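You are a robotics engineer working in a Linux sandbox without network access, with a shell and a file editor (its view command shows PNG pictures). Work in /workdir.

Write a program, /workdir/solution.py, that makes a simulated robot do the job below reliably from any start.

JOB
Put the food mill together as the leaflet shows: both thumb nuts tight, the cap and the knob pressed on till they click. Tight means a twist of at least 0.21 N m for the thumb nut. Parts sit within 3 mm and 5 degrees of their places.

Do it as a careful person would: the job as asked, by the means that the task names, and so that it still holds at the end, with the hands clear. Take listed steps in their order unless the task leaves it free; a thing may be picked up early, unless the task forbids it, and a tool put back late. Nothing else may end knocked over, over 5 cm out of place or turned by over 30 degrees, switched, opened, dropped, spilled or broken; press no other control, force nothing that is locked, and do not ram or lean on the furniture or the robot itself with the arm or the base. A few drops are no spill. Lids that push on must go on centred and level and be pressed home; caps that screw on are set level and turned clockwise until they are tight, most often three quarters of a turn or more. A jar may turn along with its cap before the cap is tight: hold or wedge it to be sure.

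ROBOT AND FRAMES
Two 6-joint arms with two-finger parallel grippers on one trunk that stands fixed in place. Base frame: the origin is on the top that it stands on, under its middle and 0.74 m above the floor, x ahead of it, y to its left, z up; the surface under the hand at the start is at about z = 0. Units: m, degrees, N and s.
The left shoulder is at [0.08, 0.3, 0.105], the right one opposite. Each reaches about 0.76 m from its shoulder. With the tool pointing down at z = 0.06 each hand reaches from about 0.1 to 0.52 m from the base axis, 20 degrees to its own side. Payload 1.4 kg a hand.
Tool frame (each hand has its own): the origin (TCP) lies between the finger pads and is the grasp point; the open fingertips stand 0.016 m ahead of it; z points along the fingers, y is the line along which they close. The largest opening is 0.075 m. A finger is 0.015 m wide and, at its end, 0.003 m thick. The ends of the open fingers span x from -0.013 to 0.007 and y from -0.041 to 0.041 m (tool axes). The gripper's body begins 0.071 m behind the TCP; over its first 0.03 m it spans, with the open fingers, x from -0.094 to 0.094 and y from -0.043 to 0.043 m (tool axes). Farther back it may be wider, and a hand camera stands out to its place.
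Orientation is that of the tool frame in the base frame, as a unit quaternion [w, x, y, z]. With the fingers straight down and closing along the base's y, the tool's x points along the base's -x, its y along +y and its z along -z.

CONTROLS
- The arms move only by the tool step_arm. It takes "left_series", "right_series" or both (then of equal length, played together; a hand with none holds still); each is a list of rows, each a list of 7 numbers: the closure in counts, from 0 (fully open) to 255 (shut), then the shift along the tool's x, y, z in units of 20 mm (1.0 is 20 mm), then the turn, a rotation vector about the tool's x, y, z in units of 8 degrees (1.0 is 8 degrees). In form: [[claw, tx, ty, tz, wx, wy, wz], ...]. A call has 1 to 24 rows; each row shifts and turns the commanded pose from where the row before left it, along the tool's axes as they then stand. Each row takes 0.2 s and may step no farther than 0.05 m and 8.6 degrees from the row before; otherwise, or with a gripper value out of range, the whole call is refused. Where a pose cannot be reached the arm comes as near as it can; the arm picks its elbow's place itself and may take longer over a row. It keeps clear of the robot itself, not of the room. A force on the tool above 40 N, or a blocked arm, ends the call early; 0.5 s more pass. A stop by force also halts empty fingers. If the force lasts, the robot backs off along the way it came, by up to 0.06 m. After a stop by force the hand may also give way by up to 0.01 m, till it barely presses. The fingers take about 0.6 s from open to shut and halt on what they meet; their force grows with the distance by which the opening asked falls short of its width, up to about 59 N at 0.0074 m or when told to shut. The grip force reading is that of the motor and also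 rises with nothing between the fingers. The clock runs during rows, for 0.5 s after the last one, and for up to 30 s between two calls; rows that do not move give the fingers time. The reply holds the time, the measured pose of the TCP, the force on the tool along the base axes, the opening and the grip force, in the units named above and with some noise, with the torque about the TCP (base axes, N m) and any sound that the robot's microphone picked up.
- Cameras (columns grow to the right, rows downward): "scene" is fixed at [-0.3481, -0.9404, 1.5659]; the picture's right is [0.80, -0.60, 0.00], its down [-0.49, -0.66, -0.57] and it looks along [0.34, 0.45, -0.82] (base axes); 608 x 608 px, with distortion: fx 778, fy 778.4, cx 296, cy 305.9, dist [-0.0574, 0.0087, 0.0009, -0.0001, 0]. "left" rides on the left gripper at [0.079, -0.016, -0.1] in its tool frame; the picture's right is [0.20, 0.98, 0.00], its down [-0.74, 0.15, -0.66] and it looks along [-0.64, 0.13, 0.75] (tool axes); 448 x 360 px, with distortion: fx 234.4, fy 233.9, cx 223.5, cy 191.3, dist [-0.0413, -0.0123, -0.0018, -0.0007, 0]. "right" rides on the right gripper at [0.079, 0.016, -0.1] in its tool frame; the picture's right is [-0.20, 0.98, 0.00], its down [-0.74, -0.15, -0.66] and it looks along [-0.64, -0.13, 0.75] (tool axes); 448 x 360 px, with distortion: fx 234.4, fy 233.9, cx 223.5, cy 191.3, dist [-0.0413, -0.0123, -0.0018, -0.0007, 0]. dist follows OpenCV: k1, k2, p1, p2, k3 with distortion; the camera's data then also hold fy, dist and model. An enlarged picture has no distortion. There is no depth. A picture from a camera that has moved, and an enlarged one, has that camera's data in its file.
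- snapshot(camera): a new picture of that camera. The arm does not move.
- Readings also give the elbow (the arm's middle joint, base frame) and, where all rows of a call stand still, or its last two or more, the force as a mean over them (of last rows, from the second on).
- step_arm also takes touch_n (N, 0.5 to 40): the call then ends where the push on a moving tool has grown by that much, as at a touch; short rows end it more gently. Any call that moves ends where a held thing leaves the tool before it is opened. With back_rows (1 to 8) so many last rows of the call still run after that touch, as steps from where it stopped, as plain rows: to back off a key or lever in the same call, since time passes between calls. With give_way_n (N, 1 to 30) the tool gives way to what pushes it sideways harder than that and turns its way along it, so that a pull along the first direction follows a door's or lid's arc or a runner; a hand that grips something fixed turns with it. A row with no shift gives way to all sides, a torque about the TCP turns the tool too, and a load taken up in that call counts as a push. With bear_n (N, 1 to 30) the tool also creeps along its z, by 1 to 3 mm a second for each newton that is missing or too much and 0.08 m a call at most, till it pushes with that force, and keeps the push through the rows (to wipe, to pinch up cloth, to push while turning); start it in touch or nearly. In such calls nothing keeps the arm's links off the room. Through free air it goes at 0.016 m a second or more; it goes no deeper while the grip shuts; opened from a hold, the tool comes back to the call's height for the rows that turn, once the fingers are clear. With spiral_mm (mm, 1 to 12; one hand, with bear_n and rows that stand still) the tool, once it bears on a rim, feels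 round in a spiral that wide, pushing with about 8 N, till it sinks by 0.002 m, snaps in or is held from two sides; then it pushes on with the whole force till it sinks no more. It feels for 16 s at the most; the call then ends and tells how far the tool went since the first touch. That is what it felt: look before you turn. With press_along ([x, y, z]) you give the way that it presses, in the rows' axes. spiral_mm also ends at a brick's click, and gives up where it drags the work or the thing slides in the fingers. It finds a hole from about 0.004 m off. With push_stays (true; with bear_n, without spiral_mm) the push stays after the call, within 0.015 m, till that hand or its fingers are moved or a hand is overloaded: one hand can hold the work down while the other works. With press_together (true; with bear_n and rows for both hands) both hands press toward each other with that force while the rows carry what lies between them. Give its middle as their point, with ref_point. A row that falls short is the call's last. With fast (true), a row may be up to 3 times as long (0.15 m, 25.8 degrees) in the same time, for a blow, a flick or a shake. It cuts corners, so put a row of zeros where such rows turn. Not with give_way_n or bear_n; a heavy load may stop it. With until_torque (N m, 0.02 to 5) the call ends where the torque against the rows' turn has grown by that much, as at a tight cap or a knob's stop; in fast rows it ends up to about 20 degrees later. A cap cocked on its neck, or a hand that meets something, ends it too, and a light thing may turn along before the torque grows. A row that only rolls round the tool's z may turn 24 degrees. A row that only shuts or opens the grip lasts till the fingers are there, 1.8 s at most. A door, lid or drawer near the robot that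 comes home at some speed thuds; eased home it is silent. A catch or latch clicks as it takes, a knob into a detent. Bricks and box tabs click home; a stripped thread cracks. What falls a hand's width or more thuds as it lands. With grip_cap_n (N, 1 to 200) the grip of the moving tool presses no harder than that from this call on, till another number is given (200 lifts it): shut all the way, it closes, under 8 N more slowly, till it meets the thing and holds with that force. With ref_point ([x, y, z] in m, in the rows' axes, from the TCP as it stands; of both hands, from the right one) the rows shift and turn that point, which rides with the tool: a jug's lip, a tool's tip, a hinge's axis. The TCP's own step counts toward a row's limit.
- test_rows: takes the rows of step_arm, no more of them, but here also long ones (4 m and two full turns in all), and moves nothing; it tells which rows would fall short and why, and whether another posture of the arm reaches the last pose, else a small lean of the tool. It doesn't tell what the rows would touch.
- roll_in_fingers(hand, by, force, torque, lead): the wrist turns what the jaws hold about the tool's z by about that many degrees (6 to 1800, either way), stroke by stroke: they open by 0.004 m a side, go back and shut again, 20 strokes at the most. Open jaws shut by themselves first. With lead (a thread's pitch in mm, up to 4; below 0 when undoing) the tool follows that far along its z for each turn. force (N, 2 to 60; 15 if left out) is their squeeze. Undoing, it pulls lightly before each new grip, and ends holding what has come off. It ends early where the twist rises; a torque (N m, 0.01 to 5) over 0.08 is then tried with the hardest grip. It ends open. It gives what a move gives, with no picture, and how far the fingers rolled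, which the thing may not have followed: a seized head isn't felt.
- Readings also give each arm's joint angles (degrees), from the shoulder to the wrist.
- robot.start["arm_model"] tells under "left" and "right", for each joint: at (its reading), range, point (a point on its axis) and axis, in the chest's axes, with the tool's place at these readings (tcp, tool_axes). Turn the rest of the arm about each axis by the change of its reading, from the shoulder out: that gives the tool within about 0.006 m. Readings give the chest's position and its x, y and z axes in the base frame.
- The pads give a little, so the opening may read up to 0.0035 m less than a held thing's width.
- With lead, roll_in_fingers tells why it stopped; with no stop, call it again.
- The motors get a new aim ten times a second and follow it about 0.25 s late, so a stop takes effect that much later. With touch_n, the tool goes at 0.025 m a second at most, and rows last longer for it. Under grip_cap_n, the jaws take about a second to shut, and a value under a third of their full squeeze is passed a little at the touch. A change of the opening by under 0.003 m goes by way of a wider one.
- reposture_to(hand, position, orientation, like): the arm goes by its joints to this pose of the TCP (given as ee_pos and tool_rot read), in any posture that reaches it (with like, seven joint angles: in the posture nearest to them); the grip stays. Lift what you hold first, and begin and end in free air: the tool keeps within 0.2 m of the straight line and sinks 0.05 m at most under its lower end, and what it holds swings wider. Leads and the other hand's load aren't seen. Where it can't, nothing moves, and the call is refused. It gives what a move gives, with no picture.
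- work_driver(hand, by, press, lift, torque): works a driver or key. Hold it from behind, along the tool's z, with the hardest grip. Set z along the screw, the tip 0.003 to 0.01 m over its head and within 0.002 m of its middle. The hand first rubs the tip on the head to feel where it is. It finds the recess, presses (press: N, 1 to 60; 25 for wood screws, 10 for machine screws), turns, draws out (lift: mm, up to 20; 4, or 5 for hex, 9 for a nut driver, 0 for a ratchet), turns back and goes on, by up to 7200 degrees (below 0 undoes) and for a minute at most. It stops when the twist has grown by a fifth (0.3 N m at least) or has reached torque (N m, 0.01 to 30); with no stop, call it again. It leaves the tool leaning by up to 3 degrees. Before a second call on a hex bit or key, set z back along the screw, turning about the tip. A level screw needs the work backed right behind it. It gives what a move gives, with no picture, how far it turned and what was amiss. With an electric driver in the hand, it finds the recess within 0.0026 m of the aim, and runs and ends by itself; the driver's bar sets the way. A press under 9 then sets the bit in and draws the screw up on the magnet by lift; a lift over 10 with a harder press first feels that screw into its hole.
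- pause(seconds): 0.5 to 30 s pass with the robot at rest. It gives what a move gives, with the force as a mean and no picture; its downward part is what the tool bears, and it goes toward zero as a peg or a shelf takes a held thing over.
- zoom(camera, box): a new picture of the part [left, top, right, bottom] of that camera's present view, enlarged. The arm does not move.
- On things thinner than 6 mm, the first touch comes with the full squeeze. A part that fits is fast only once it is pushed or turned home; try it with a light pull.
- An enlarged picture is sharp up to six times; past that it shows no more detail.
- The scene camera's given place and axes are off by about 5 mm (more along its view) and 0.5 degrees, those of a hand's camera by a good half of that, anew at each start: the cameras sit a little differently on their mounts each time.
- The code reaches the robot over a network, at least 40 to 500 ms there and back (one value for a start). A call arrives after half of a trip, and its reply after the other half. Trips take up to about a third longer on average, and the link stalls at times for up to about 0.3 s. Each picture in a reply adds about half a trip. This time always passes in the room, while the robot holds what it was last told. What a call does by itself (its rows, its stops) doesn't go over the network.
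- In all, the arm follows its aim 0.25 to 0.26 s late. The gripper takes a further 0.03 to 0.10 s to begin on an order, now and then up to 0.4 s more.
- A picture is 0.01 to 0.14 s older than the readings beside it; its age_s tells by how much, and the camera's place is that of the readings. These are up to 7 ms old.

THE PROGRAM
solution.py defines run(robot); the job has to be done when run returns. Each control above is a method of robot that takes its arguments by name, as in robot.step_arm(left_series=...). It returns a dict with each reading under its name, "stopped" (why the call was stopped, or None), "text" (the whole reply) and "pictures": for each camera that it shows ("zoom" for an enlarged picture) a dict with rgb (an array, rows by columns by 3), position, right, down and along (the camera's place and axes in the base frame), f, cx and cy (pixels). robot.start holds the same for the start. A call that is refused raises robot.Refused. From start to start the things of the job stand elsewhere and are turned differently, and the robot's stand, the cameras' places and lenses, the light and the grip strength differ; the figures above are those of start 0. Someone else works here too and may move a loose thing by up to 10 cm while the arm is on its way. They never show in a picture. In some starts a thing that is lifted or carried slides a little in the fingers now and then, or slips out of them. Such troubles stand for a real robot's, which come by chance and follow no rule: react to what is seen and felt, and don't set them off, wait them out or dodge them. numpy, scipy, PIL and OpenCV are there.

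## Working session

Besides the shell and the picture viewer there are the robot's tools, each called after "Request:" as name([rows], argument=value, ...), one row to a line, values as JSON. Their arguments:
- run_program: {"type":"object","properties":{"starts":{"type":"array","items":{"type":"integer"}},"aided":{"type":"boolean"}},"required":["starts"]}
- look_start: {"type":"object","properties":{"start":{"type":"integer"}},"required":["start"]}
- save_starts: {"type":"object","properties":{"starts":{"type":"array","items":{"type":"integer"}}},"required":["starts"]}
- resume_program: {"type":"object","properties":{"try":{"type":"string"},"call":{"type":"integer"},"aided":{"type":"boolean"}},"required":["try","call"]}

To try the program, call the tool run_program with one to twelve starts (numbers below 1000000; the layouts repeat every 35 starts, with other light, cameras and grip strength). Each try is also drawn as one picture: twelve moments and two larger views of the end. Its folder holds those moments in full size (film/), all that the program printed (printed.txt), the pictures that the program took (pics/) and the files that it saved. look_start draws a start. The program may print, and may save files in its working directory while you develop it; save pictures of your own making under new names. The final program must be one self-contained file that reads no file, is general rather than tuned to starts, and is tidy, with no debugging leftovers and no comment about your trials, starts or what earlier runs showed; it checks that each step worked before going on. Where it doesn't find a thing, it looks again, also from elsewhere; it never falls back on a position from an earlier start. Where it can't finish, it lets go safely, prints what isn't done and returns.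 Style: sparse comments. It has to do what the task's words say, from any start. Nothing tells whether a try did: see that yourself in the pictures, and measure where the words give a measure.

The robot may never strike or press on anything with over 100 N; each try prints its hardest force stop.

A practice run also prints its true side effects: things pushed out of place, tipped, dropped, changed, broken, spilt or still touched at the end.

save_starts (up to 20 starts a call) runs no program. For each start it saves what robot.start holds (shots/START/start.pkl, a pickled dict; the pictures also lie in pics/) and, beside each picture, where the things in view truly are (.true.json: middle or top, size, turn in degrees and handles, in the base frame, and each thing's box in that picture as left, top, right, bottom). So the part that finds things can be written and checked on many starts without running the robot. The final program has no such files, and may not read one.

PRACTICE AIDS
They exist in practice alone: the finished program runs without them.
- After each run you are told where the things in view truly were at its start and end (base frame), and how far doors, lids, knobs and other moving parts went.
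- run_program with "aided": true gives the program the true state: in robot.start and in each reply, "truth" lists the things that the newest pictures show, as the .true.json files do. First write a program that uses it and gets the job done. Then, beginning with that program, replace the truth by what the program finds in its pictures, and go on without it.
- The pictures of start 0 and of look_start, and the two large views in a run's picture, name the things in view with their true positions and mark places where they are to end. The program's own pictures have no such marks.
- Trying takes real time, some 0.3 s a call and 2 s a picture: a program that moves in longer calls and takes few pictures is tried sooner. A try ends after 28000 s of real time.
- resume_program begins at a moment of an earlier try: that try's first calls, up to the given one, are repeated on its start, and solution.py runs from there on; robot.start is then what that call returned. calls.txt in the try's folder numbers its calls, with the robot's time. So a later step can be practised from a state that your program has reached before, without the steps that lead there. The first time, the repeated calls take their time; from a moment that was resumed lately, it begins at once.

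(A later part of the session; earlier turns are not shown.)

```bash
cd /workdir && cat src/70_survey.py
```

```text
# ---------------------------------------------------------------- finding the parts

SHOWN, GROUND, FOREIGN, DARK, PALE, RED, TAN = 1 << np.arange(7, dtype=np.uint8)


def leaning(tilts, step=15, spins=(0,)):
    """Attitudes with these tilts toward all sides, about a step apart, each at these spins (degrees)."""
    counts = [max(round(360 * np.sin(tilt * DEG) / step), 1) for tilt in tilts]
    sides = [turn(2, np.arange(n) * 2 * np.pi / n) for n in counts]
    leans = np.vstack([Z @ turn(1, tilt * DEG) @ inv(Z) for Z, tilt in zip(sides, tilts)])
    return each(leans, turn(2, np.multiply(spins, DEG)))


def rolled(rolls, yaws):
    return each(turn(2, np.multiply(yaws, DEG)), turn(0, np.multiply(rolls, DEG)))


# Per kind: its tint and, for each way to lie, the blot that it makes (height, half length, radius in mm) and its attitudes.
LOOKS = {
    'bowl': (PALE, [(38, 0, 60, leaning([0, 8], 8))]),
    'bridge': (RED, [(15, 104, 12, rolled([0, 90], np.arange(-6, 7, 1.5)))]),
    'hopper': (FOREIGN, [(52, 0, 72, leaning([0, 9], 9, range(0, 180, 4)))]),
    'sieve': (PALE, [(4, 0, 44, leaning([0, 7, 14, 21, 153], 7))]),
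    'paddle': (DARK, [(10, 0, 34, leaning([0, 8, 16, 24, 32, 62], 9, range(0, 180, 12)))]),
    'tube': (DARK, [(60, 0, 10, leaning([0])), (11, 38, 10, turn(2, degrees(-10, 11, 4)) @ turn(1, np.pi / 2))]),
    'crank': (PALE, [(18, 30, 11, rolled([0, 90, -90], np.r_[-15:16:5, 165:196:5]))]),
    'knob': (TAN, [(20, 0, 12, leaning([0, 79, 180]))]),
    'bush': (PALE, [(26, 0, 11, leaning([0])), (14, 0, 12, leaning([35, 90]))]),
    'nut': (DARK, [(10, 0, 12, leaning([0, 18, 35, 90, 145, 180], 18))]),
    'cap': (RED, [(9, 0, 10, leaning([0, 35, 90, 180], 20))]),
}
COUNTS = {kind: 2 if kind in ('tube', 'nut') else 1 for kind in LOOKS}


def hues(rgb):
    """Red over green, blue over green and brightness, as logarithms."""
    r, g, b = np.moveaxis(np.log(cv2.blur(rgb, (3, 3)).astype(np.float32) + 6), -1, 0)
    return np.dstack([r - g, b - g, (r + g + b) / 3])


def grow(mask, by):
    size = np.ones((2 * abs(by) + 1,) * 2, np.uint8)
    return (cv2.dilate if by > 0 else cv2.erode)(np.uint8(mask), size) > 0


def facing(view, point):
    """How well a view shows this point: its pixels per mm there, 0 if hidden."""
    P = move(inv(view.T), point)
    u = view.pixel(P)
    if P[2] < 0.03 or not view.shows(u, 6) or not view.flags[int(u[1]), int(u[0])] & SHOWN:
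        return 0.0
    return view.f * MM / norm(P)


class Survey(Sight):
    """Knows where the parts lie and how high everything else is."""

    def sample_wood(self, views):
        spots = move(self.board.T, rng.uniform([-0.4, -0.15, 0], [0.4, -0.1, 0], (900, 3)))
        found = {}
        for view in views:
            u = view.project(spots)
            x, y = u[view.shows(u)].astype(int).T
            found.setdefault(view.arm, []).append(hues(view.rgb)[y, x][view.mask(view.obstacles(()))[y, x] == 0])
        overall = np.median(np.vstack([c for some in found.values() for c in some]), axis=0)
        self.wood = {arm: np.median(np.vstack(some + [[overall] * 50]), axis=0) for arm, some in found.items()}

    def shows_board(self, view, z):
        back = np.linalg.inv(view.on_level(z)).astype(np.float32)
        v, u = np.indices(view.size[::-1], np.float32)
        x, y, w = [a * u + b * v + c for a, b, c in back]
        return (w > 0) & (self.floor.ravel()[cells(np.dstack([x, y]) / np.maximum(w, 0.1)[..., None])] > 0)

    def tint(self, view):
        """Sorts the view's pixels by colour."""
        warm, blue, light = np.moveaxis(hues(view.rgb) - self.wood[view.arm].astype(np.float32), -1, 0)
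        board, rim = self.shows_board(view, 0) | self.shows_board(view, BOARD_TOP * MM), int(view.f / 80) + 1
        plain = (blue > -0.14) & (blue < 0.1) & (warm < 0.17) & (light > -1.15)
        green, wood = (warm < -0.33) & grow(board, rim), (blue - warm < 0.15) & ~grow(board, -rim)
        ground = plain & (green | wood | grow(board, rim) & ~grow(board, -rim))
        _, labels, stats, _ = cv2.connectedComponentsWithStats(np.uint8(grow(ground, -1)), connectivity=4)
        wide = (labels > 0) & (stats[labels, cv2.CC_STAT_AREA] > 1500)
        shown = ~grow(view.mask(view.obstacles(())), 2) & (view.rgb.max(2) > 0)
        red = warm > 0.35
        view.flags = shown * (SHOWN + GROUND * wide + FOREIGN * ~ground + RED * red
                              + DARK * (~ground & ~red & (light < -0.45))
                              + PALE * (~ground & ~red & (light > -0.15) & (blue > 0.03))
                              + TAN * ((blue < -0.13) & (warm > -0.12) & ~red & (light > -0.9)))
        return view

    def carve(self, views):
        """Lowers the clutter wherever bare ground was seen through the air."""
        heights = np.full(GRID, 1.0, np.float32)
        for z in np.array([130, 100, 80, 64, 48, 36, 26, BOARD_TOP, 8, 0]) * MM:
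            votes, looks = np.zeros((2, *GRID), np.uint8)
            for flags in (overhead(view, view.flags, z) for view in views if view.arm):
                votes += flags & GROUND > 0
                looks += flags & SHOWN
            heights[(votes > looks // 5) & (z > self.floor - MM)] = z
        self.unseen = np.minimum(self.unseen, heights)
        self.tidy()

    def tidy(self):
        """Takes what is known out of the clutter. Nothing is taken to rise steeply from open ground."""
        known = self.shadow(self.standing())
        for arm in self.arms:
            known |= norm(places() - arm.base[:2], axis=-1) < 0.075
        clutter = cv2.morphologyEx(self.unseen * ~known, cv2.MORPH_OPEN, np.ones((3, 3)))
        inland = cv2.distanceTransform(np.uint8(clutter > self.floor + MM), cv2.DIST_L2, 5) * CELL
        self.clutter = np.minimum(clutter, 0.065 + 2 * inland).clip(self.floor)
        self.slopes = np.minimum(clutter, 1.3 * inland).clip(self.floor)

    def shadow(self, bodies):
        """The ground that these bodies hide."""
        under = stamp(np.zeros(GRID), bodies) > 0
        return grow(under, 4) | grow(under, 12) & (self.floor > 0)

    def tour(self, arm, spots, most, seen):
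        """Pictures that together show the spots from several sides. seen: the cameras that looked before."""
        space = self.space(arm)
        q, cameras = self.pool(arm)
        k = rng.permutation(len(q))[:2500]
        k = k[space.clear(q[k], 0.02, load=self.loads.get(arm))][:700]
        q, cameras = q[k], np.concatenate([cameras[k], np.reshape(seen, (-1, 4, 4))])
        P = move(inv(cameras), spots)
        x, y, rays = P[..., 0] / P[..., 2], P[..., 1] / P[..., 2], unit(cameras[:, None, :3, 3] - spots)
        worth = ((P[..., 2] > 0.1) & (abs(x) < 0.85) & (abs(y + 0.48) < 0.28) & (rays[..., 2] > 0.5)
                 ) * np.clip((0.46 - norm(P, axis=2)) / 0.16, 0, 1)
        want, chosen = np.ones_like(worth), []

        def spend(k):
            want[:] *= 1 - worth[k] * (0.4 + 0.6 * np.clip(1 - angle(rays, rays[k]) / (35 * DEG), 0, 1))

        for k in range(len(q), len(cameras)):
            spend(k)
        for _ in range(most if len(q) else 0):
            gains = (worth * want).sum(1)[:len(q)]
            if gains.max() < 0.022 * len(spots):
                break
            chosen.append(gains.argmax())
            spend(chosen[-1])
        views = []
        while chosen:
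            k = min(chosen, key=lambda k: abs((q[k] - arm.q) * [2, 1, 1, 1, 1, 1]).max())
            chosen.remove(k)
            if self.go(arm, q[k], space):
                views.append(self.snap(arm))
        return views

    def shares(self, views, flag, height):
        """Per cell: the share of the views that show this flag at this height over the ground."""
        share = 0
        for floor in (0, BOARD_TOP * MM):
            hits, looks = np.zeros((2, *GRID), np.uint8)
            for view in views:
                flags = overhead(view, view.unknown, floor + height)
                hits += flags & flag > 0
                looks += flags & SHOWN
            share = share + hits / (looks + np.float32(0.7)) * (abs(self.floor - floor) < MM)
        return share

    def blots(self, views, bare, tint, height, half, radius):
        """Places and bearings at which most views show such a blot amid bare ground."""
        step = 1 + (half + radius > 30)
        share, bare = (cv2.resize(np.float32(m), None, fx=1 / step, fy=1 / step, interpolation=cv2.INTER_AREA)
                       for m in (self.shares(views, tint, height * MM), bare))
        n = int((half + radius + 24) * MM / (step * CELL))
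        around = (np.moveaxis(np.indices((2 * n + 1,) * 2), 0, -1) - n) * step * CELL / MM
        best, bearing = np.full((2, *share.shape), -1, np.float32)
        for yaw in degrees(0, 180, 5 if half else 180):
            x, y = np.moveaxis(around @ turn(2, yaw)[:2, :2], -1, 0)
            gap = np.hypot(np.maximum(abs(x) - half, 0), y) - radius
            inner, outer = (np.float32(m / m.sum()) for m in (gap < 0, (gap > 10) & (gap < 22)))
            score = cv2.filter2D(share, -1, inner - 0.7 * outer) * np.minimum(cv2.filter2D(bare, -1, outer) / 0.4, 1)
            bearing[score > best] = yaw
            best = np.maximum(best, score)
        apart = 2 * int((half + radius) * MM / (step * CELL)) + 1
        peaks = np.argwhere((best == cv2.dilate(best, np.ones((apart, apart)))) & (best > 0.12))
        return [(float(best[i, j]), CORNER + CELL * (step * np.array([i, j]) + (step - 1) / 2), float(bearing[i, j]))
                for i, j in peaks]

    def likeness(self, body, views, others):
        """How well the views bear the body out, by its edges and by its tint."""
        scores = []
        for view in views:
            outline = Outline(view, body, others, 120)
            if len(outline) > 8 and outline.share > 0.3:
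                outline.seek(3, view.rgb)
                x, y = np.round((outline.u * 3 + outline.u.mean(0)) / 4).astype(int).T
                share = (view.flags[y, x] & LOOKS[body.kind][0] > 0).mean()
                scores.append(outline.agreement().mean() * min(0.5 + share, 1))
        return np.sum(scores) / (len(scores) + 0.25)

    def fit(self, body, views, others, reaches, spread, tilt, count=100):
        """Fits the body to copies of the views; reaches in mm."""
        views = [copy.copy(view) for view in views]
        freedoms = [loose([body], body.middle, spread, tilt)] + [loose([v], v.T[:3, 3], 0.6, 0.2) for v in views]
        align([(v, body) for v in views], freedoms, reaches, others, count=count)
        return views

    def witnesses(self, views, kind, point, others, most=5):
        """The views that show such a part here best, from different sides."""
        probe, chosen = Body(SHAPES[kind], shift(point - SHAPES[kind].middle)), []
        for view in sorted(views, key=lambda v: -facing(v, point)):
            if facing(view, point) and len(chosen) < most \
                    and all(angle(view.T[:3, 3] - point, v.T[:3, 3] - point) > 12 * DEG for v in chosen) \
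                    and Outline(view, probe, others, 40).share > 0.55:
                chosen.append(view)
        return chosen

    def guesses(self, kind, attitudes, place, views):
        """The likeliest poses for a part that lies near this place, with their votes."""
        mesh = SHAPES[kind]
        grain = (3 if mesh.radius > 0.04 else 2) * MM
        poses = shift([*place, 0]) @ attitudes @ shift(-mesh.middle)
        poses = rise(-(poses[:, 2, :3] @ mesh.points.T).min(1) - poses[:, 2, 3]) @ poses
        ground = self.floor.ravel()[cells(place + lattice(mesh.radius + 0.01, mesh.radius / 3)[:, :2])]
        heights = np.arange(ground.min(), ground.max() + (0.013 if kind in ('bridge', 'crank') else MM), 4 * MM)
        shifts = lattice(6 * grain, grain, heights)
        score = np.mean([votes(v, mesh, poses, shifts, grain, v.unknown & SHOWN == 0) for v in views], axis=0)
        best, out = score.max(1) - 0.8 * score.mean(), []
        for k in np.argsort(-best)[:40]:
            if len(out) < 4 and all(angle(poses[k, :3, 2], T[:3, 2]) > 12 * DEG for _, T in out):
                out.append((float(best[k]), shift(shifts[score[k].argmax()]) @ poses[k]))
        return [guess for guess in out if guess[0] > 0.7 * out[0][0]]

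    def recognise(self, kind, poses, views, others):
        """The best fit that starts from one of these poses, and its likeness."""
        tried = []
        for T in poses:
            body = Body(SHAPES[kind], T, kind)
            near = [b for b in others if norm(b.middle - body.middle) < b.mesh.radius + 0.2]
            tried.append((body, self.likeness(body, self.fit(body, views, near, (4, 2.5, 1.2), 3, 3), near)))
        return max(tried, key=lambda found: found[1])

    def search(self, kind, views, count=1, near=None, but=()):
        """Finds so many parts of a kind that are not known yet."""
        tint, ways = LOOKS[kind]
        others, suspects, found = self.standing(but), [], []
        for view in views:
            view.unknown = view.flags * ~grow(view.mask(view.obstacles(others)), 1)
        bare = grow(self.shares(views, GROUND, 0) > 0.2, 1)
        blots = [(*blot, way) for way in ways for blot in self.blots(views, bare, tint, *way[:3])]
        blots = [b for b in blots if (near is None or norm(b[1] - near[:2]) < 0.16)
                 and (abs((b[1] - self.board.middle[:2]) @ self.board.T[:2, :2]) < [0.62, 0.33]).all()]
        blots.sort(key=lambda blot: -blot[0])
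        for strength, place, yaw, (height, *_, attitudes) in blots[:4 if SHAPES[kind].radius > 0.04 else 20]:
            if sum(s[0] > 0.42 for s in suspects) >= count + 1 or strength < 0.25 * blots[0][0]:
                break
            among = self.witnesses(views, kind, np.r_[place, self.floor.ravel()[cells(place)] + height * MM], others)
            if among:
                guesses = self.guesses(kind, turn(2, yaw) @ attitudes, place, among)
                mesh = SHAPES[kind]
                around = move(guesses[0][1], mesh.middle) + (mesh.radius + 4 * MM) * turn(2, degrees(0, 360, 15))[:, :3, 0]
                score = (guesses[0][0] + 0.2 * strength) * min(0.3 + bare.ravel()[cells(around)].mean(), 1)
                suspects.append((score, strength, [T for _, T in guesses], among))
        for score, strength, poses, among in sorted(suspects, key=lambda s: -s[0])[:count + 2]:
            body, likeness = self.recognise(kind, poses, among, others)
            log('  blot', kind, strength, body.middle, float(score), float(likeness), len(among), len(suspects))  # DEV
            if likeness > 0.42:
                found.append((likeness + 2 * score, body))
        bodies = []
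        for _, body in sorted(found, key=lambda f: -f[0]):
            if len(bodies) < count and all(norm(body.middle - b.middle) > 0.018 for b in bodies + others):
                bodies.append(body)
        return bodies

    def missing(self):
        held = self.parts + list(self.loads.values())
        return [(kind, n) for kind in COUNTS for n in [COUNTS[kind] - sum(b.kind == kind for b in held)] if n]

    def spots(self):
        return move(self.board.T, np.mgrid[-0.55:0.56:0.025, -0.17:0.26:0.025, 0.01:0.02].reshape(3, -1).T)

    def take_stock(self, views, near=None):
        self.carve([self.tint(view) for view in views])
        for kind, count in self.missing():
            self.parts += self.search(kind, views, count, near)
        self.tidy()

    def get_bearings(self):
        """Calibrates the arms and finds the parts."""
        self.rise_from_start()
        views = []
        for arm in self.arms:
            self.park(self.other(arm))
            own = self.sweep(arm, (-80, -50, -20, 10, 40, 68))
            self.calibrate_lens(arm, own)
            views += own
            self.park(arm)
        views.append(self.snap(None))
        if not self.find_foot(views):
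            raise Trouble('the foot of the mill is not to be seen')
        self.calibrate(views, [(40, 28), (20, 14), (7, 4)])
        self.sample_wood(views)
        self.carve([self.tint(view) for view in views])
        for arm in self.arms:
            views += self.tour(arm, self.spots(), 11, [view.T for view in views if view.arm])
            self.park(arm)
        if self.calibrate(views, [(16, 10), (7, 5), (4, 3)]) < 0.4:
            raise Trouble('the arms could not be calibrated')
        self.unseen = np.maximum(self.unseen, np.float32(0.16))
        self.take_stock(views)
        self.ceiling = 0.0
```

```bash
cd /workdir && cat src/85_hands.py src/90_job.py
```

```text
# ---------------------------------------------------------------- picking up and putting down

def travel_time(arm, q):
    return abs((q - arm.q) * [1.5, 1, 1, 1, 1, 0.7]).max(-1)


class Hands(Survey):
    """Takes parts up and puts them down."""

    def __init__(self, robot):
        super().__init__(robot)
        self.mounted, self.close = [], []

    def close_ups(self, point, radius):
        """Whole and enlarged views of a place, from two sides."""
        wholes, zooms = [], []
        for arm in sorted(self.arms, key=lambda arm: abs(norm((point - arm.base)[:2]) - 0.15)):
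            if len(zooms) < 2 and arm not in self.loads and self.park(self.other(arm)):
                space = self.space(arm)
                q, cameras = self.outlooks(arm, space, point, 0.15 + radius, 0.34 + radius, radius + 0.02)
                rays = cameras[:, :3, 3] - point
                costs = travel_time(arm, q) + 5 * norm(rays, axis=1) + 2 * abs(angle(rays, UP) - 40 * DEG)
                for _ in range(min(len(q), 5)):
                    crowded = sum(6 * np.maximum(40 * DEG - angle(rays, v.T[:3, 3] - point), 0) for v in zooms)
                    k = (costs + crowded).argmin()
                    costs[k] += 100
                    if len(zooms) < 2 and self.go(arm, q[k], space):
                        wholes.append(self.tint(self.snap(arm)))
                        zooms += [self.tint(view) for view in [self.zoom(arm, point, radius + 0.025)] if view]
        return wholes, zooms

    def inspect(self, part):
        """Measures the part from close by; False if it isn't there."""
        wholes, self.close = self.close_ups(part.middle, part.mesh.radius)
        others, found, likeness = self.standing([part]), None, 0.0
        for view in self.close:
            view.unknown = view.flags
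        if self.close:
            poses = [part.T]
            if part not in self.mounted:
                small = part.mesh.radius < 0.04
                attitudes = np.vstack([way[3] for way in LOOKS[part.kind][1]]) if small else pose(part.T[:3, :3], [0, 0, 0])[None]
                poses += [T for _, T in self.guesses(part.kind, attitudes, part.middle[:2], self.close)]
            found, likeness = self.recognise(part.kind, poses, self.close, others)
            log('inspect', part.kind, float(likeness), found.middle, (found.middle - part.middle) / MM, float(angle(found.T[:3, 2], UP) / DEG))  # DEV
            keep_fit(self.close, [found], others, 'inspect')  # DEV
        self.carve(wholes)
        if likeness > 0.5:
            part.T = found.T
        return likeness > 0.5, wholes

    def locate(self, kind, choose):
        """A loose part of this kind, freshly measured. choose picks among several."""
        place, views = None, []
        for effort in range(5):
            spare = [b for b in self.parts if b.kind == kind and b not in self.mounted]
            if spare:
                part = min(spare, key=choose)
                there, wholes = self.inspect(part)
                if there:
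                    return part
                self.parts.remove(part)
                place, views = part.middle, views + wholes
            spots = self.spots()
            nearby = place is not None and effort < 2
            spots = spots[norm(spots[:, :2] - place[:2], axis=1) < 0.14] if nearby else spots
            self.ceiling = 0.07
            for arm in self.arms:
                if len(spots) and norm(spots - arm.base, axis=1).min() < 0.35 and self.park(self.other(arm)):
                    views += self.tour(arm, spots, 4 if nearby else 9, [v.T for v in views])
            self.take_stock(views, place if nearby else None)
            self.ceiling = 0.0
        raise Trouble(f'the {kind} is not to be found')

    def resting_places(self, part, space):
        """Poses in which the part stands free on level ground, the handiest first."""
        points = part.mesh.points
        base = norm(points[points[:, 2] < 2 * MM, :2] - part.mesh.middle[:2], axis=1).max()
        free = (space.heights < self.floor + MM) & ((self.unseen < self.floor + MM) | self.shadow([part]))
        room = sum(cv2.distanceTransform(np.uint8(free & (abs(self.floor - z) < MM)), cv2.DIST_L2, 5) * CELL
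                   for z in (0, BOARD_TOP * MM))
        fits = np.argwhere(room[::5, ::5] > min(base, 0.05) + 0.014) * 5
        spots = np.c_[CORNER + CELL * fits, self.floor[tuple(fits.T)]]
        reach = np.array([norm(spots[:, :2] - arm.base[:2], axis=1) for arm in self.arms])
        costs = (abs(reach - 0.3).sum(0) + 0.4 * norm(spots - part.middle, axis=1) + (reach.min(0) < 0.17)
                 - 4 * np.minimum(room[tuple(fits.T)] - base, 0.04))
        chosen = []
        for spot in spots[np.argsort(costs)]:
            if len(chosen) < 8 and all(norm(spot - other) > 0.06 for other in chosen):
                chosen.append(spot)
        yaws = {24: ROUND[:1], 48: ROUND[:1], 2: ROUND[:12:2], 1: ROUND[::3]}[len(GRIPS[part.kind].turns)]
        rests = each(shift(np.reshape(chosen, (-1, 3))), yaws @ shift(-part.mesh.middle * [1, 1, 0]))
        return rests[space.over(rests, part.mesh.dots(7 * MM), 6 * MM) > -MM]

    def plan(self, part, seat, scatter):
        """Arm, equivalent pose and grasp to take the part with, where it goes next, and whether that is its seat."""
        kind, grip, starts, small = part.kind, GRIPS[part.kind], holds(part), part.mesh.radius < 0.032
        self.squeeze = None
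        spaces = [Space(self.heights([part]), arm, self.other(arm), self.other(arm).parked) for arm in self.arms]
        takes = np.array([rate(space, kind, starts, self.clearance(part), 12) for space in spaces]) + grip.costs
        if takes.min() > 8 or scatter > 1:
            self.squeeze = part.middle
            bold = [Space(self.heights([part]), arm, self.other(arm), self.other(arm).parked) for arm in self.arms]
            takes = np.array([rate(b, kind, starts, self.clearance(part), 12, s) for b, s in zip(bold, spaces)]) + grip.costs
        takes += scatter * rng.random(takes.shape)
        gives = np.array([rate(space, kind, each(seat.frame(), seat.turns), seat.travel, seat.lean) for space in spaces])
        gives += grip.seat_costs + seat.costs()[:, None]

        def cheapest(gives):
            total = takes.min(1) + gives.min(1)
            a, n = np.unravel_index(total.argmin(), total.shape)
            return total[a, n], self.arms[a], starts[takes[a, :, n].argmin()], grip.grasps[n], gives[a, :, n].argmin()

        best, arm, start, grasp, k = cheapest(gives)
        plan = arm, start, grasp, seat.turns[k], True
        log('direct', kind, float(best), arm.name, float(takes.min()), float(gives.min()))  # DEV
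        tips = [0] + [9, -9, 18, -18] * bool(small) + [90, -90] * bool(small and part.T[2, 2] < -0.3)
        for rest in self.resting_places(part, spaces[0]) if best > 12 and np.isfinite(takes.min()) else []:
            rests = each(rest, grip.turns[:24])
            onward = (np.array([rate(space, kind, rests).min(0) for space in spaces]) + grip.costs + gives.min(1)).min()
            extra = np.tile([onward + abs(tip) / 6 if abs(tip) < 45 else 30 for tip in tips], len(rests))
            if np.isfinite(extra).any():
                drops = each(rests, turn(1, np.multiply(tips, DEG)))
                drops = rise(rest[2, 3] - move(drops, part.mesh.points)[..., 2].min(1)) @ drops
                cost, arm, start, grasp, k = cheapest(np.array([rate(s, kind, drops) for s in spaces]) + extra[:, None])
                if 0.6 * cost + 5 < best:
                    best, plan = 0.6 * cost + 5, (arm, start, grasp, drops[k], False)
                if best < 0.6 * takes.min() + 12:
                    break
        log('plan', kind, float(best), plan[0].name, plan[4], 'pitch', float(angle(plan[2][:3, 2], -UP) / DEG), plan[2][:3, 3], self.squeeze)  # DEV
        if not np.isfinite(best):
            raise Trouble(f'there is no way to grasp the {kind}')
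        return plan

    def clearance(self, part):
        """How far the part has to be raised before it can be moved sideways."""
        on_stack = norm((part.middle - self.foot.middle)[:2]) < 0.13 and part.middle[2] > 0.045
        low = move(part.T, part.mesh.points)[:, 2].min() + (0.056 if part.kind == 'hopper' else 0)
        return max(0.03, (0.17 - low) * on_stack)

    def follow(self, arm, tools, pivots=None, hinge=None, pace=0.3, **options):
        """Goes through these tool poses, leaning outward where the arm has to."""
        hinges = None if hinge is None else np.tile(hinge, (len(tools), 1))
        q, _ = arm.lean(tools, tools[:, :3, 3] if pivots is None else pivots, 30, hinges)
        if np.isnan(q).any():
            raise Trouble('a pose is out of reach')
        return arm.glide(q, pace, **options)

    def back_off(self, arm, distance=0.045):
        self.follow(arm, arm.tool() @ rise(-np.linspace(0, distance, 6)[1:]), pace=0.4)

    def lift(self, arm, height):
        self.follow(arm, rise(np.linspace(0, height, 9)[1:]) @ arm.tool(), pace=0.35)

    def opening(self, arm, part, tool):
        """As wide as there is room to open the fingers around the part."""
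        grip, space = GRIPS[part.kind], self.space(arm, [part])
        for width in np.linspace(grip.opening, grip.width + 7 * MM, 4):
            if space.over(rise(2 * MM)[None] @ tool, arm.hand(width).dots(9 * MM), 2 * MM)[0] > 0:
                break
        return width

    def take_away(self, part):
        """Notes that the ground is bare where the part lay, but for the stands that some lie on."""
        under = self.shadow([part])
        self.unseen[under] = np.minimum(self.unseen, self.floor + 0.01 * (part.kind in ('bridge', 'crank')))[under]
        self.parts.remove(part)

    def pick(self, arm, part, grasp):
        grip, others = GRIPS[part.kind], self.standing([part])
        self.park(self.other(arm))
        arm.grip(self.opening(arm, part, part.T @ grasp))
        above = part.T @ grasp @ rise(-0.045)
        if not self.go(arm, arm.lean(above[None], above[None, :3, 3], 22)[0][0]):
            raise Trouble(f'there is no free way to the {part.kind}')
        big = part.mesh.radius > 0.06
        view = self.tint(self.snap(arm) if big else self.zoom(arm, part.middle, part.mesh.radius + 0.02) or self.snap(arm))
        shifts = lattice(5 * MM, MM)
        score = support([Outline(view, part, others)], np.eye(4)[None], shifts, 1.3 * MM)[0] * (1 - 20 * norm(shifts, axis=1))
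        before, close = part.T, [copy.copy(v) for v in self.close]
        for member in [part] + close:
            member.T = shift(shifts[score.argmax()]) @ member.T
        freedoms = [loose([part], part.middle, [2, 2, 0.8], 1.5)] + [loose([v], v.T[:3, 3], 1, 0.25) for v in close]
        align([(v, part) for v in close + [view]], freedoms, (2.5, 1.2), others, count=120)
        likeness = self.likeness(part, [view], others)
        log('pregrasp', part.kind, float(likeness), (part.T - before)[:3, 3] / MM)  # DEV
        keep_fit([view], [part], others, 'pregrasp')  # DEV
        if likeness < 0.35:
            raise Trouble(f'the {part.kind} is no longer where it was')
        tool = part.T @ grasp
        if self.space(arm).from_robot(arm.solve(tool)[None])[0] < 0.045 and not arm.allows(np.linspace(arm.q, arm.solve(tool), 4)[1:]):
            raise Trouble(f'the arm cannot get at the {part.kind} this way')
        self.follow(arm, tool @ rise(-np.linspace(0.035, 0.008, 4)))
        arm.settle(tool @ rise(-0.008), sideways=1.5 * MM, height=3 * MM, tries=1)
        error = arm.settle(tool, sideways=1.0 * MM, height=0.9 * MM, tries=3)
        log('at grasp', (arm.tool() - tool)[:3, 3] / MM, arm.force)  # DEV
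        if norm((arm.tool() - tool)[:3, 3]) > 4 * MM or error > 4 * MM:
            self.back_off(arm)
            raise Trouble(f'the fingers are blocked at the {part.kind}')
        arm.grip(0)
        log('gripped', arm.width / MM, (arm.tool() - tool)[:3, 3] / MM)  # DEV
        if not -5 * MM < arm.width - grip.width < 3 * MM:
            arm.grip(self.opening(arm, part, tool))
            self.back_off(arm)
            raise Trouble(f'the fingers missed the {part.kind}')
        height = self.clearance(part)
        self.take_away(part)
        self.loads[arm] = Body(part.mesh, inv(arm.tool()) @ part.T, part.kind)
        self.lift(arm, height)
        self.measure(arm, self.held(arm))

    def held(self, arm):
        load = self.loads[arm]
        return Body(load.mesh, arm.tool() @ load.T, load.kind)

    def let_go(self, arm):
        """Opens the fingers and draws them back; gives the part."""
        part = self.held(arm)
        arm.grip(self.opening(arm, part, arm.tool()))
        del self.loads[arm]
        self.parts.append(part)
        self.back_off(arm)
        return part

    def measure(self, arm, part, seat=None):
        """Fits the part, and the stack if a seat is given, to enlarged pictures from the cameras that see them."""
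        stack, tool, holding = [self.foot] + self.mounted if seat else [], arm.tool(), arm in self.loads
        marks, radius = (seat.marks(part.T), seat.sight) if seat else ([part.middle], part.mesh.radius + 0.02)
        groups = []
        for eye in (arm, self.other(arm), None) if seat else (arm,):
            views = [self.zoom(eye, mark, radius) for mark in marks if seat or radius < 0.075]
            views = [view for view in views if view]
            groups.append(views + [self.snap(arm)] if eye is arm and (not views or part.mesh.radius > 0.06) else views)
        others, views = self.standing([part]) + [part], sum(groups, [])
        for group in filter(None, groups if seat else []):
            own = group is groups[0]
            shifts = lattice(6 * MM, 0.75 * MM) @ (np.eye(3) if own else group[0].T[:3, :3].T)
            score = support([Outline(v, b, others, 90) for v in group for b in stack], np.eye(4)[None], shifts, MM)[0]
            step = shifts[(score * (1 - 25 * norm(shifts, axis=1))).argmax()]
            for member in stack + [part] * (not holding) if own else group:
                member.T = shift(step if own else -step) @ member.T
        pivot, axes = (tool[:3, 3], tool[:3, :3]) if holding else (part.T[:3, 3], np.eye(3))
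        slips = degrees(-21, 22, 3) if holding and part.mesh.radius < 0.06 else degrees(-8, 8.1, 1) if holding else np.zeros(1)
        motions = np.array([spin(slip * axes[:, 1], pivot) for slip in slips])
        shifts = lattice(7 * MM, MM, [-MM, 0, MM] if holding else np.arange(-2, 9) * MM) @ axes[:, [0, 2, 1] if holding else [0, 1, 2]].T
        score = support([Outline(v, part, others, 90) for v in views], motions, shifts, 1.3 * MM)
        m, k = np.unravel_index((score * (1 - 20 * norm(shifts, axis=1) - 0.3 * abs(slips)[:, None])).argmax(), score.shape)
        before, part.T = part.T, shift(shifts[k]) @ motions[m] @ part.T
        thin = GRIPS[part.kind].width < 5 * MM
        freedoms = [loose([part], pivot, *(([2, 1 + thin, 2], [1 + 2 * thin, 3, 1 + 2 * thin]) if holding else (2, 2)), axes)]
        freedoms += [loose(group, group[0].T[:3, 3], 1.5, 0.3) for group in groups[1:] if group]
        if seat:
            freedoms.append(loose(stack, np.mean(marks, 0), [2, 2, 1], [0.15, 0.15, 1]))
            if seat.host() is not self.foot:
                freedoms.append(loose([seat.host()], seat.host().T[:3, 3], [0.5, 0.5, 0.3], [1, 1, 6]))
        outlines = align([(v, b) for v in views for b in stack + [part]], freedoms, (3, 1.8, 1), others, count=150)
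        fit, backdrop = (agreement([o for o in outlines if (o.body is part) == wanted]) for wanted in (True, False))
        log('measure', part.kind, [len(g) for g in groups], float(fit), float(backdrop), 'moved', (part.T - before)[:3, 3] / MM, rotvec(inv(tool) @ part.T @ inv(before) @ tool) / DEG, 'foot', self.foot.T[:3, 3])  # DEV
        keep_fit(views, stack + [part], others, 'measure')  # DEV
        if holding:
            if fit < 0.33 or arm.width < GRIPS[part.kind].width - 6 * MM:
                raise Trouble(f'the {part.kind} has slipped')
            self.loads[arm].T = inv(tool) @ part.T
        return fit

    def put_down(self, arm, goal):
        load = self.loads[arm]
        above = rise(0.03) @ goal @ inv(load.T)
        if not self.go(arm, arm.lean(above[None], above[None, :3, 3], 20)[0][0]):
            raise Trouble(f'there is no free way to put the {load.kind} down')
        self.measure(arm, self.held(arm))
        self.follow(arm, rise(np.linspace(0.02, 0.005, 3)) @ goal @ inv(load.T))
        arm.settle(goal @ inv(load.T), sideways=3 * MM, height=MM, tries=3)
        self.let_go(arm)


# ---------------------------------------------------------------- the job

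class Seat:
    """Where a part goes (mm): its place on the host, how far it slides on, how high over the seat it is clear of all."""

    def __init__(self, job, kind, host, x, z, travel, clear, sight):
        self.job, self.kind, self.host_kind, self.place = job, kind, host, shift([x * MM, 0, z * MM])
        self.travel, self.clear, self.sight = travel * MM, clear * MM, sight * MM
        self.turns = {'hopper': HALVES, 'bridge': HALVES, 'paddle': QUARTERS, 'crank': QUARTERS}.get(kind, ROUND)
        self.lean = 2 if kind == 'nut' else 8
        xs = [-ROD_X, ROD_X] if kind in ('hopper', 'bridge') else [0]
        self.mouths = np.array([[x, 0, 56 * (kind == 'hopper')] for x in xs]) * MM

    def host(self):
        return next(b for b in [self.job.foot] + self.job.mounted if b.kind == self.host_kind)

    def frame(self):
        return self.host().T @ self.place

    def marks(self, T):
        """Where to look at the part in this pose."""
        return move(T, self.mouths + (len(self.mouths) == 1) * SHAPES[self.kind].middle / 2)

    def costs(self):
        """The crank is best set along the bridge, which then bears it when the knob is pressed on."""
        return 3.0 * (self.kind == 'crank') * abs(each(self.frame(), self.turns)[:, :3, 0] @ self.job.foot.T[:3, 1])


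# In the leaflet's order.
STEPS = [('tube', 'foot', -ROD_X, 28, 126, 140, 55), ('tube', 'foot', ROD_X, 28, 126, 140, 55),
         ('bowl', 'foot', 0, 28, 10, 32, 125), ('hopper', 'foot', 0, 67, 31, 46, 55),
         ('sieve', 'hopper', 0, 3.3, 12, 70, 95), ('paddle', 'sieve', 0, 2, 21, 68, 95),
         ('bush', 'paddle', 0, 25.5, 61.5, 74, 55), ('bridge', 'foot', 0, 126, 33, 45, 55),
         ('nut', 'foot', -ROD_X, 136, 18, 32, 45), ('nut', 'foot', ROD_X, 136, 18, 32, 45),
         ('crank', 'paddle', 0, 65, 11.2, 34, 75), ('cap', 'paddle', 0, 76.2, 10.8, 26, 45),
         ('knob', 'crank', 62.4, 10.9, 20, 33, 50)]


class Job(Hands):
    def watch(self, arm, seat):
        """Brings this arm's camera to where it has the seat in view, from another side than the working hand's."""
        worker, marks = self.other(arm), seat.marks(seat.frame() @ rise(seat.travel))
        point = marks.mean(0) + UP * max(0.12 - marks[0, 2], 0) * (seat.kind != 'bowl')
        space = Space(stamp(self.heights(), [self.held(worker)]), arm, worker)
        q, cameras = self.outlooks(arm, space, point, 0.24, 0.62, 0.13)
        rays, own = cameras[:, :3, 3] - point, (worker.tool() @ worker.lens)[:3, 3] - point
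        slope = 45 if seat.kind in ('sieve', 'paddle', 'bowl') else 68
        costs = (4 * norm(rays, axis=1) + 2 * abs(angle(rays, UP) - slope * DEG) - np.sin(angle(rays, own))
                 + 40 * np.maximum(0.07 - space.from_robot(q), 0) + 0.4 * travel_time(arm, q))
        order = np.argsort(costs)[:30]
        blocked = [1 - np.mean([self.open_to(cameras[k], mark, 0.015, arm) for mark in marks]) for k in order]
        any(self.go(arm, q[k], space) for k in order[np.argsort(costs[order] + 3 * np.array(blocked))][:4])

    def course(self, arm, seat, twist, heights):
        """The postures in which the held part is at these heights over its seat."""
        poses = seat.frame() @ rise(np.atleast_1d(heights)) @ twist
        hinges = poses[:, :3, 0] if seat.kind == 'bridge' else None
        q, _ = arm.lean(poses @ inv(self.loads[arm].T), move(poses, seat.mouths.mean(0)), 25, hinges)
        if np.isnan(q).any():
            raise Trouble(f'the seat of the {seat.kind} is out of reach')
        return q

    def offset(self, seat, part):
        """How far the part's holes are beside their axes at most, and how high they are over the seat."""
        P = move(inv(seat.frame()) @ part.T, seat.mouths)
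        return min(norm((P - seat.mouths * way)[:, :2], axis=1).max() for way in (1, -1)), (P - seat.mouths)[:, 2]

    def slide(self, arm, seat, twist, height, pace=0.12, **options):
        now = self.offset(seat, self.held(arm))[1].mean()
        heights = np.linspace(now, height, int(abs(now - height) / (4 * MM)) + 2)[1:]
        arm.glide(self.course(arm, seat, twist, heights), pace, **options)
        return self.offset(seat, self.held(arm))[1].max()

    def line_up(self, arm, seat, twist):
        """Brings the held part just over its guide."""
        for attempt in range(4):
            self.measure(arm, self.held(arm), seat)
            beside, heights = self.offset(seat, self.held(arm))
            log('line up', beside / MM, (heights - seat.travel) / MM)  # DEV
            if beside < (0.6 + 0.15 * attempt) * MM and heights.min() > seat.travel and heights.max() < seat.travel + 5 * MM:
                return
            tool = arm.tool(self.course(arm, seat, twist, seat.travel + 3 * MM)[0])
            error = arm.settle(tool, move(self.loads[arm].T, seat.mouths), 0.5 * MM)
            log('settled', error / MM)  # DEV
            if attempt and beside < 1.5 * MM and error < 0.8 * MM:
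                return

    def hover(self, arm, seat, twist):
        if not self.go(arm, self.course(arm, seat, twist, seat.clear)[0]):
            raise Trouble(f'there is no free way to the seat of the {seat.kind}')
        self.watch(self.other(arm), seat)
        self.measure(arm, self.held(arm), seat)
        self.slide(arm, seat, twist, seat.travel + 3.5 * MM, 0.25)
        checkpoint(self, 'hover_' + seat.kind, arm, seat, twist)  # DEV

    def bear(self, arm, force, rows, **options):
        """Presses straight down."""
        reply = arm.send(np.array([arm.aim] * rows), bear_n=force, press_along=(-UP @ arm.chain(arm.aim)[-1][:3, :3]).tolist(), **options)
        log('bear', force, arm.force, [l[:90] for l in reply['text'].splitlines() if 'went since' in l or not l.startswith(('left', 'right', 'chest', 'time', 'stopped'))])  # DEV
        return reply

    def enter(self, arm, seat, twist, depth):
        """Gets the held part onto its guide; gives its height over the seat."""
        for attempt in range(5):
            self.line_up(arm, seat, twist)
            height = self.slide(arm, seat, twist, seat.travel - depth, 0.08)
            log('entered', (height - seat.travel) / MM, self.offset(seat, self.held(arm))[0] / MM, arm.force)  # DEV
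            if height > seat.travel - depth / 2 + MM:
                self.bear(arm, 8, 2, spiral_mm=4)
                height = self.offset(seat, self.held(arm))[1].max()
                log('spiralled', (height - seat.travel) / MM, self.offset(seat, self.held(arm))[0] / MM, arm.force)  # DEV
            if height < seat.travel - depth / 2 + MM:
                return height
            self.slide(arm, seat, twist, seat.travel + 4 * MM, 0.2)
        raise Trouble(f'the {seat.kind} does not go on')

    def lower(self, arm, seat, twist):
        for attempt in range(3):
            height = self.enter(arm, seat, twist, 8 * MM)
            while True:
                goal = max(height - 0.045, -2 * MM)
                height = self.slide(arm, seat, twist, goal, 0.17)
                log('slid', goal / MM, height / MM, self.offset(seat, self.held(arm))[0] / MM, arm.force)  # DEV
                if height > goal + 4 * MM or goal < 0:
                    break
            if height > 3 * MM:
                self.measure(arm, self.held(arm), seat)
                height = self.offset(seat, self.held(arm))[1].max()
                log('blocked', height / MM)  # DEV
            if height < 3.5 * MM:
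                return
            self.slide(arm, seat, twist, seat.travel + 4 * MM, 0.2)
        raise Trouble(f'the {seat.kind} does not go all the way down')

    def press_on(self, arm, seat, twist):
        self.enter(arm, seat, twist, 6 * MM)
        for force in (8, 14, 20, 26, 30):
            reply = self.bear(arm, force, 20)
            log('pressed', self.offset(seat, self.held(arm)))  # DEV
            if 'click' in reply['text']:
                break
        self.slide(arm, seat, twist, 0.0)

    def seated(self, arm, seat, part):
        fit = self.measure(arm, part, seat)
        beside, heights = self.offset(seat, part)
        tilt = angle(part.T[:3, 2], self.foot.T[:3, 2])
        log('seated?', seat.kind, float(fit), beside / MM, heights / MM, float(tilt / DEG))  # DEV
        return fit > 0.4 and beside < 5 * MM and abs(heights).max() < 3 * MM and tilt < 4.5 * DEG

    def mount(self, seat):
        for attempt in range(8):
            part = self.locate(seat.kind, lambda b: norm(b.middle - seat.frame()[:3, 3]))
            arm, part.T, grasp, goal, final = self.plan(part, seat, attempt / 2)
            try:
                self.pick(arm, part, grasp)
            except Trouble as trouble:
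                log('TROUBLE', trouble)  # DEV
                if self.loads:
                    raise
                continue
            if not final:
                self.put_down(arm, goal)
                continue
            self.hover(arm, seat, goal)
            {'nut': self.screw_on, 'cap': self.press_on, 'knob': self.press_on}.get(seat.kind, self.lower)(arm, seat, goal)
            part = self.let_go(arm)
            if not self.seated(arm, seat, part):
                log('NOT SEATED')  # DEV
            if len(GRIPS[part.kind].turns) > 4:
                part.T = part.T @ turn(2, np.arctan2(*(self.foot.T[:3, 0] @ part.T[:3, 1::-1])))
            self.mounted.append(part)
            return
```

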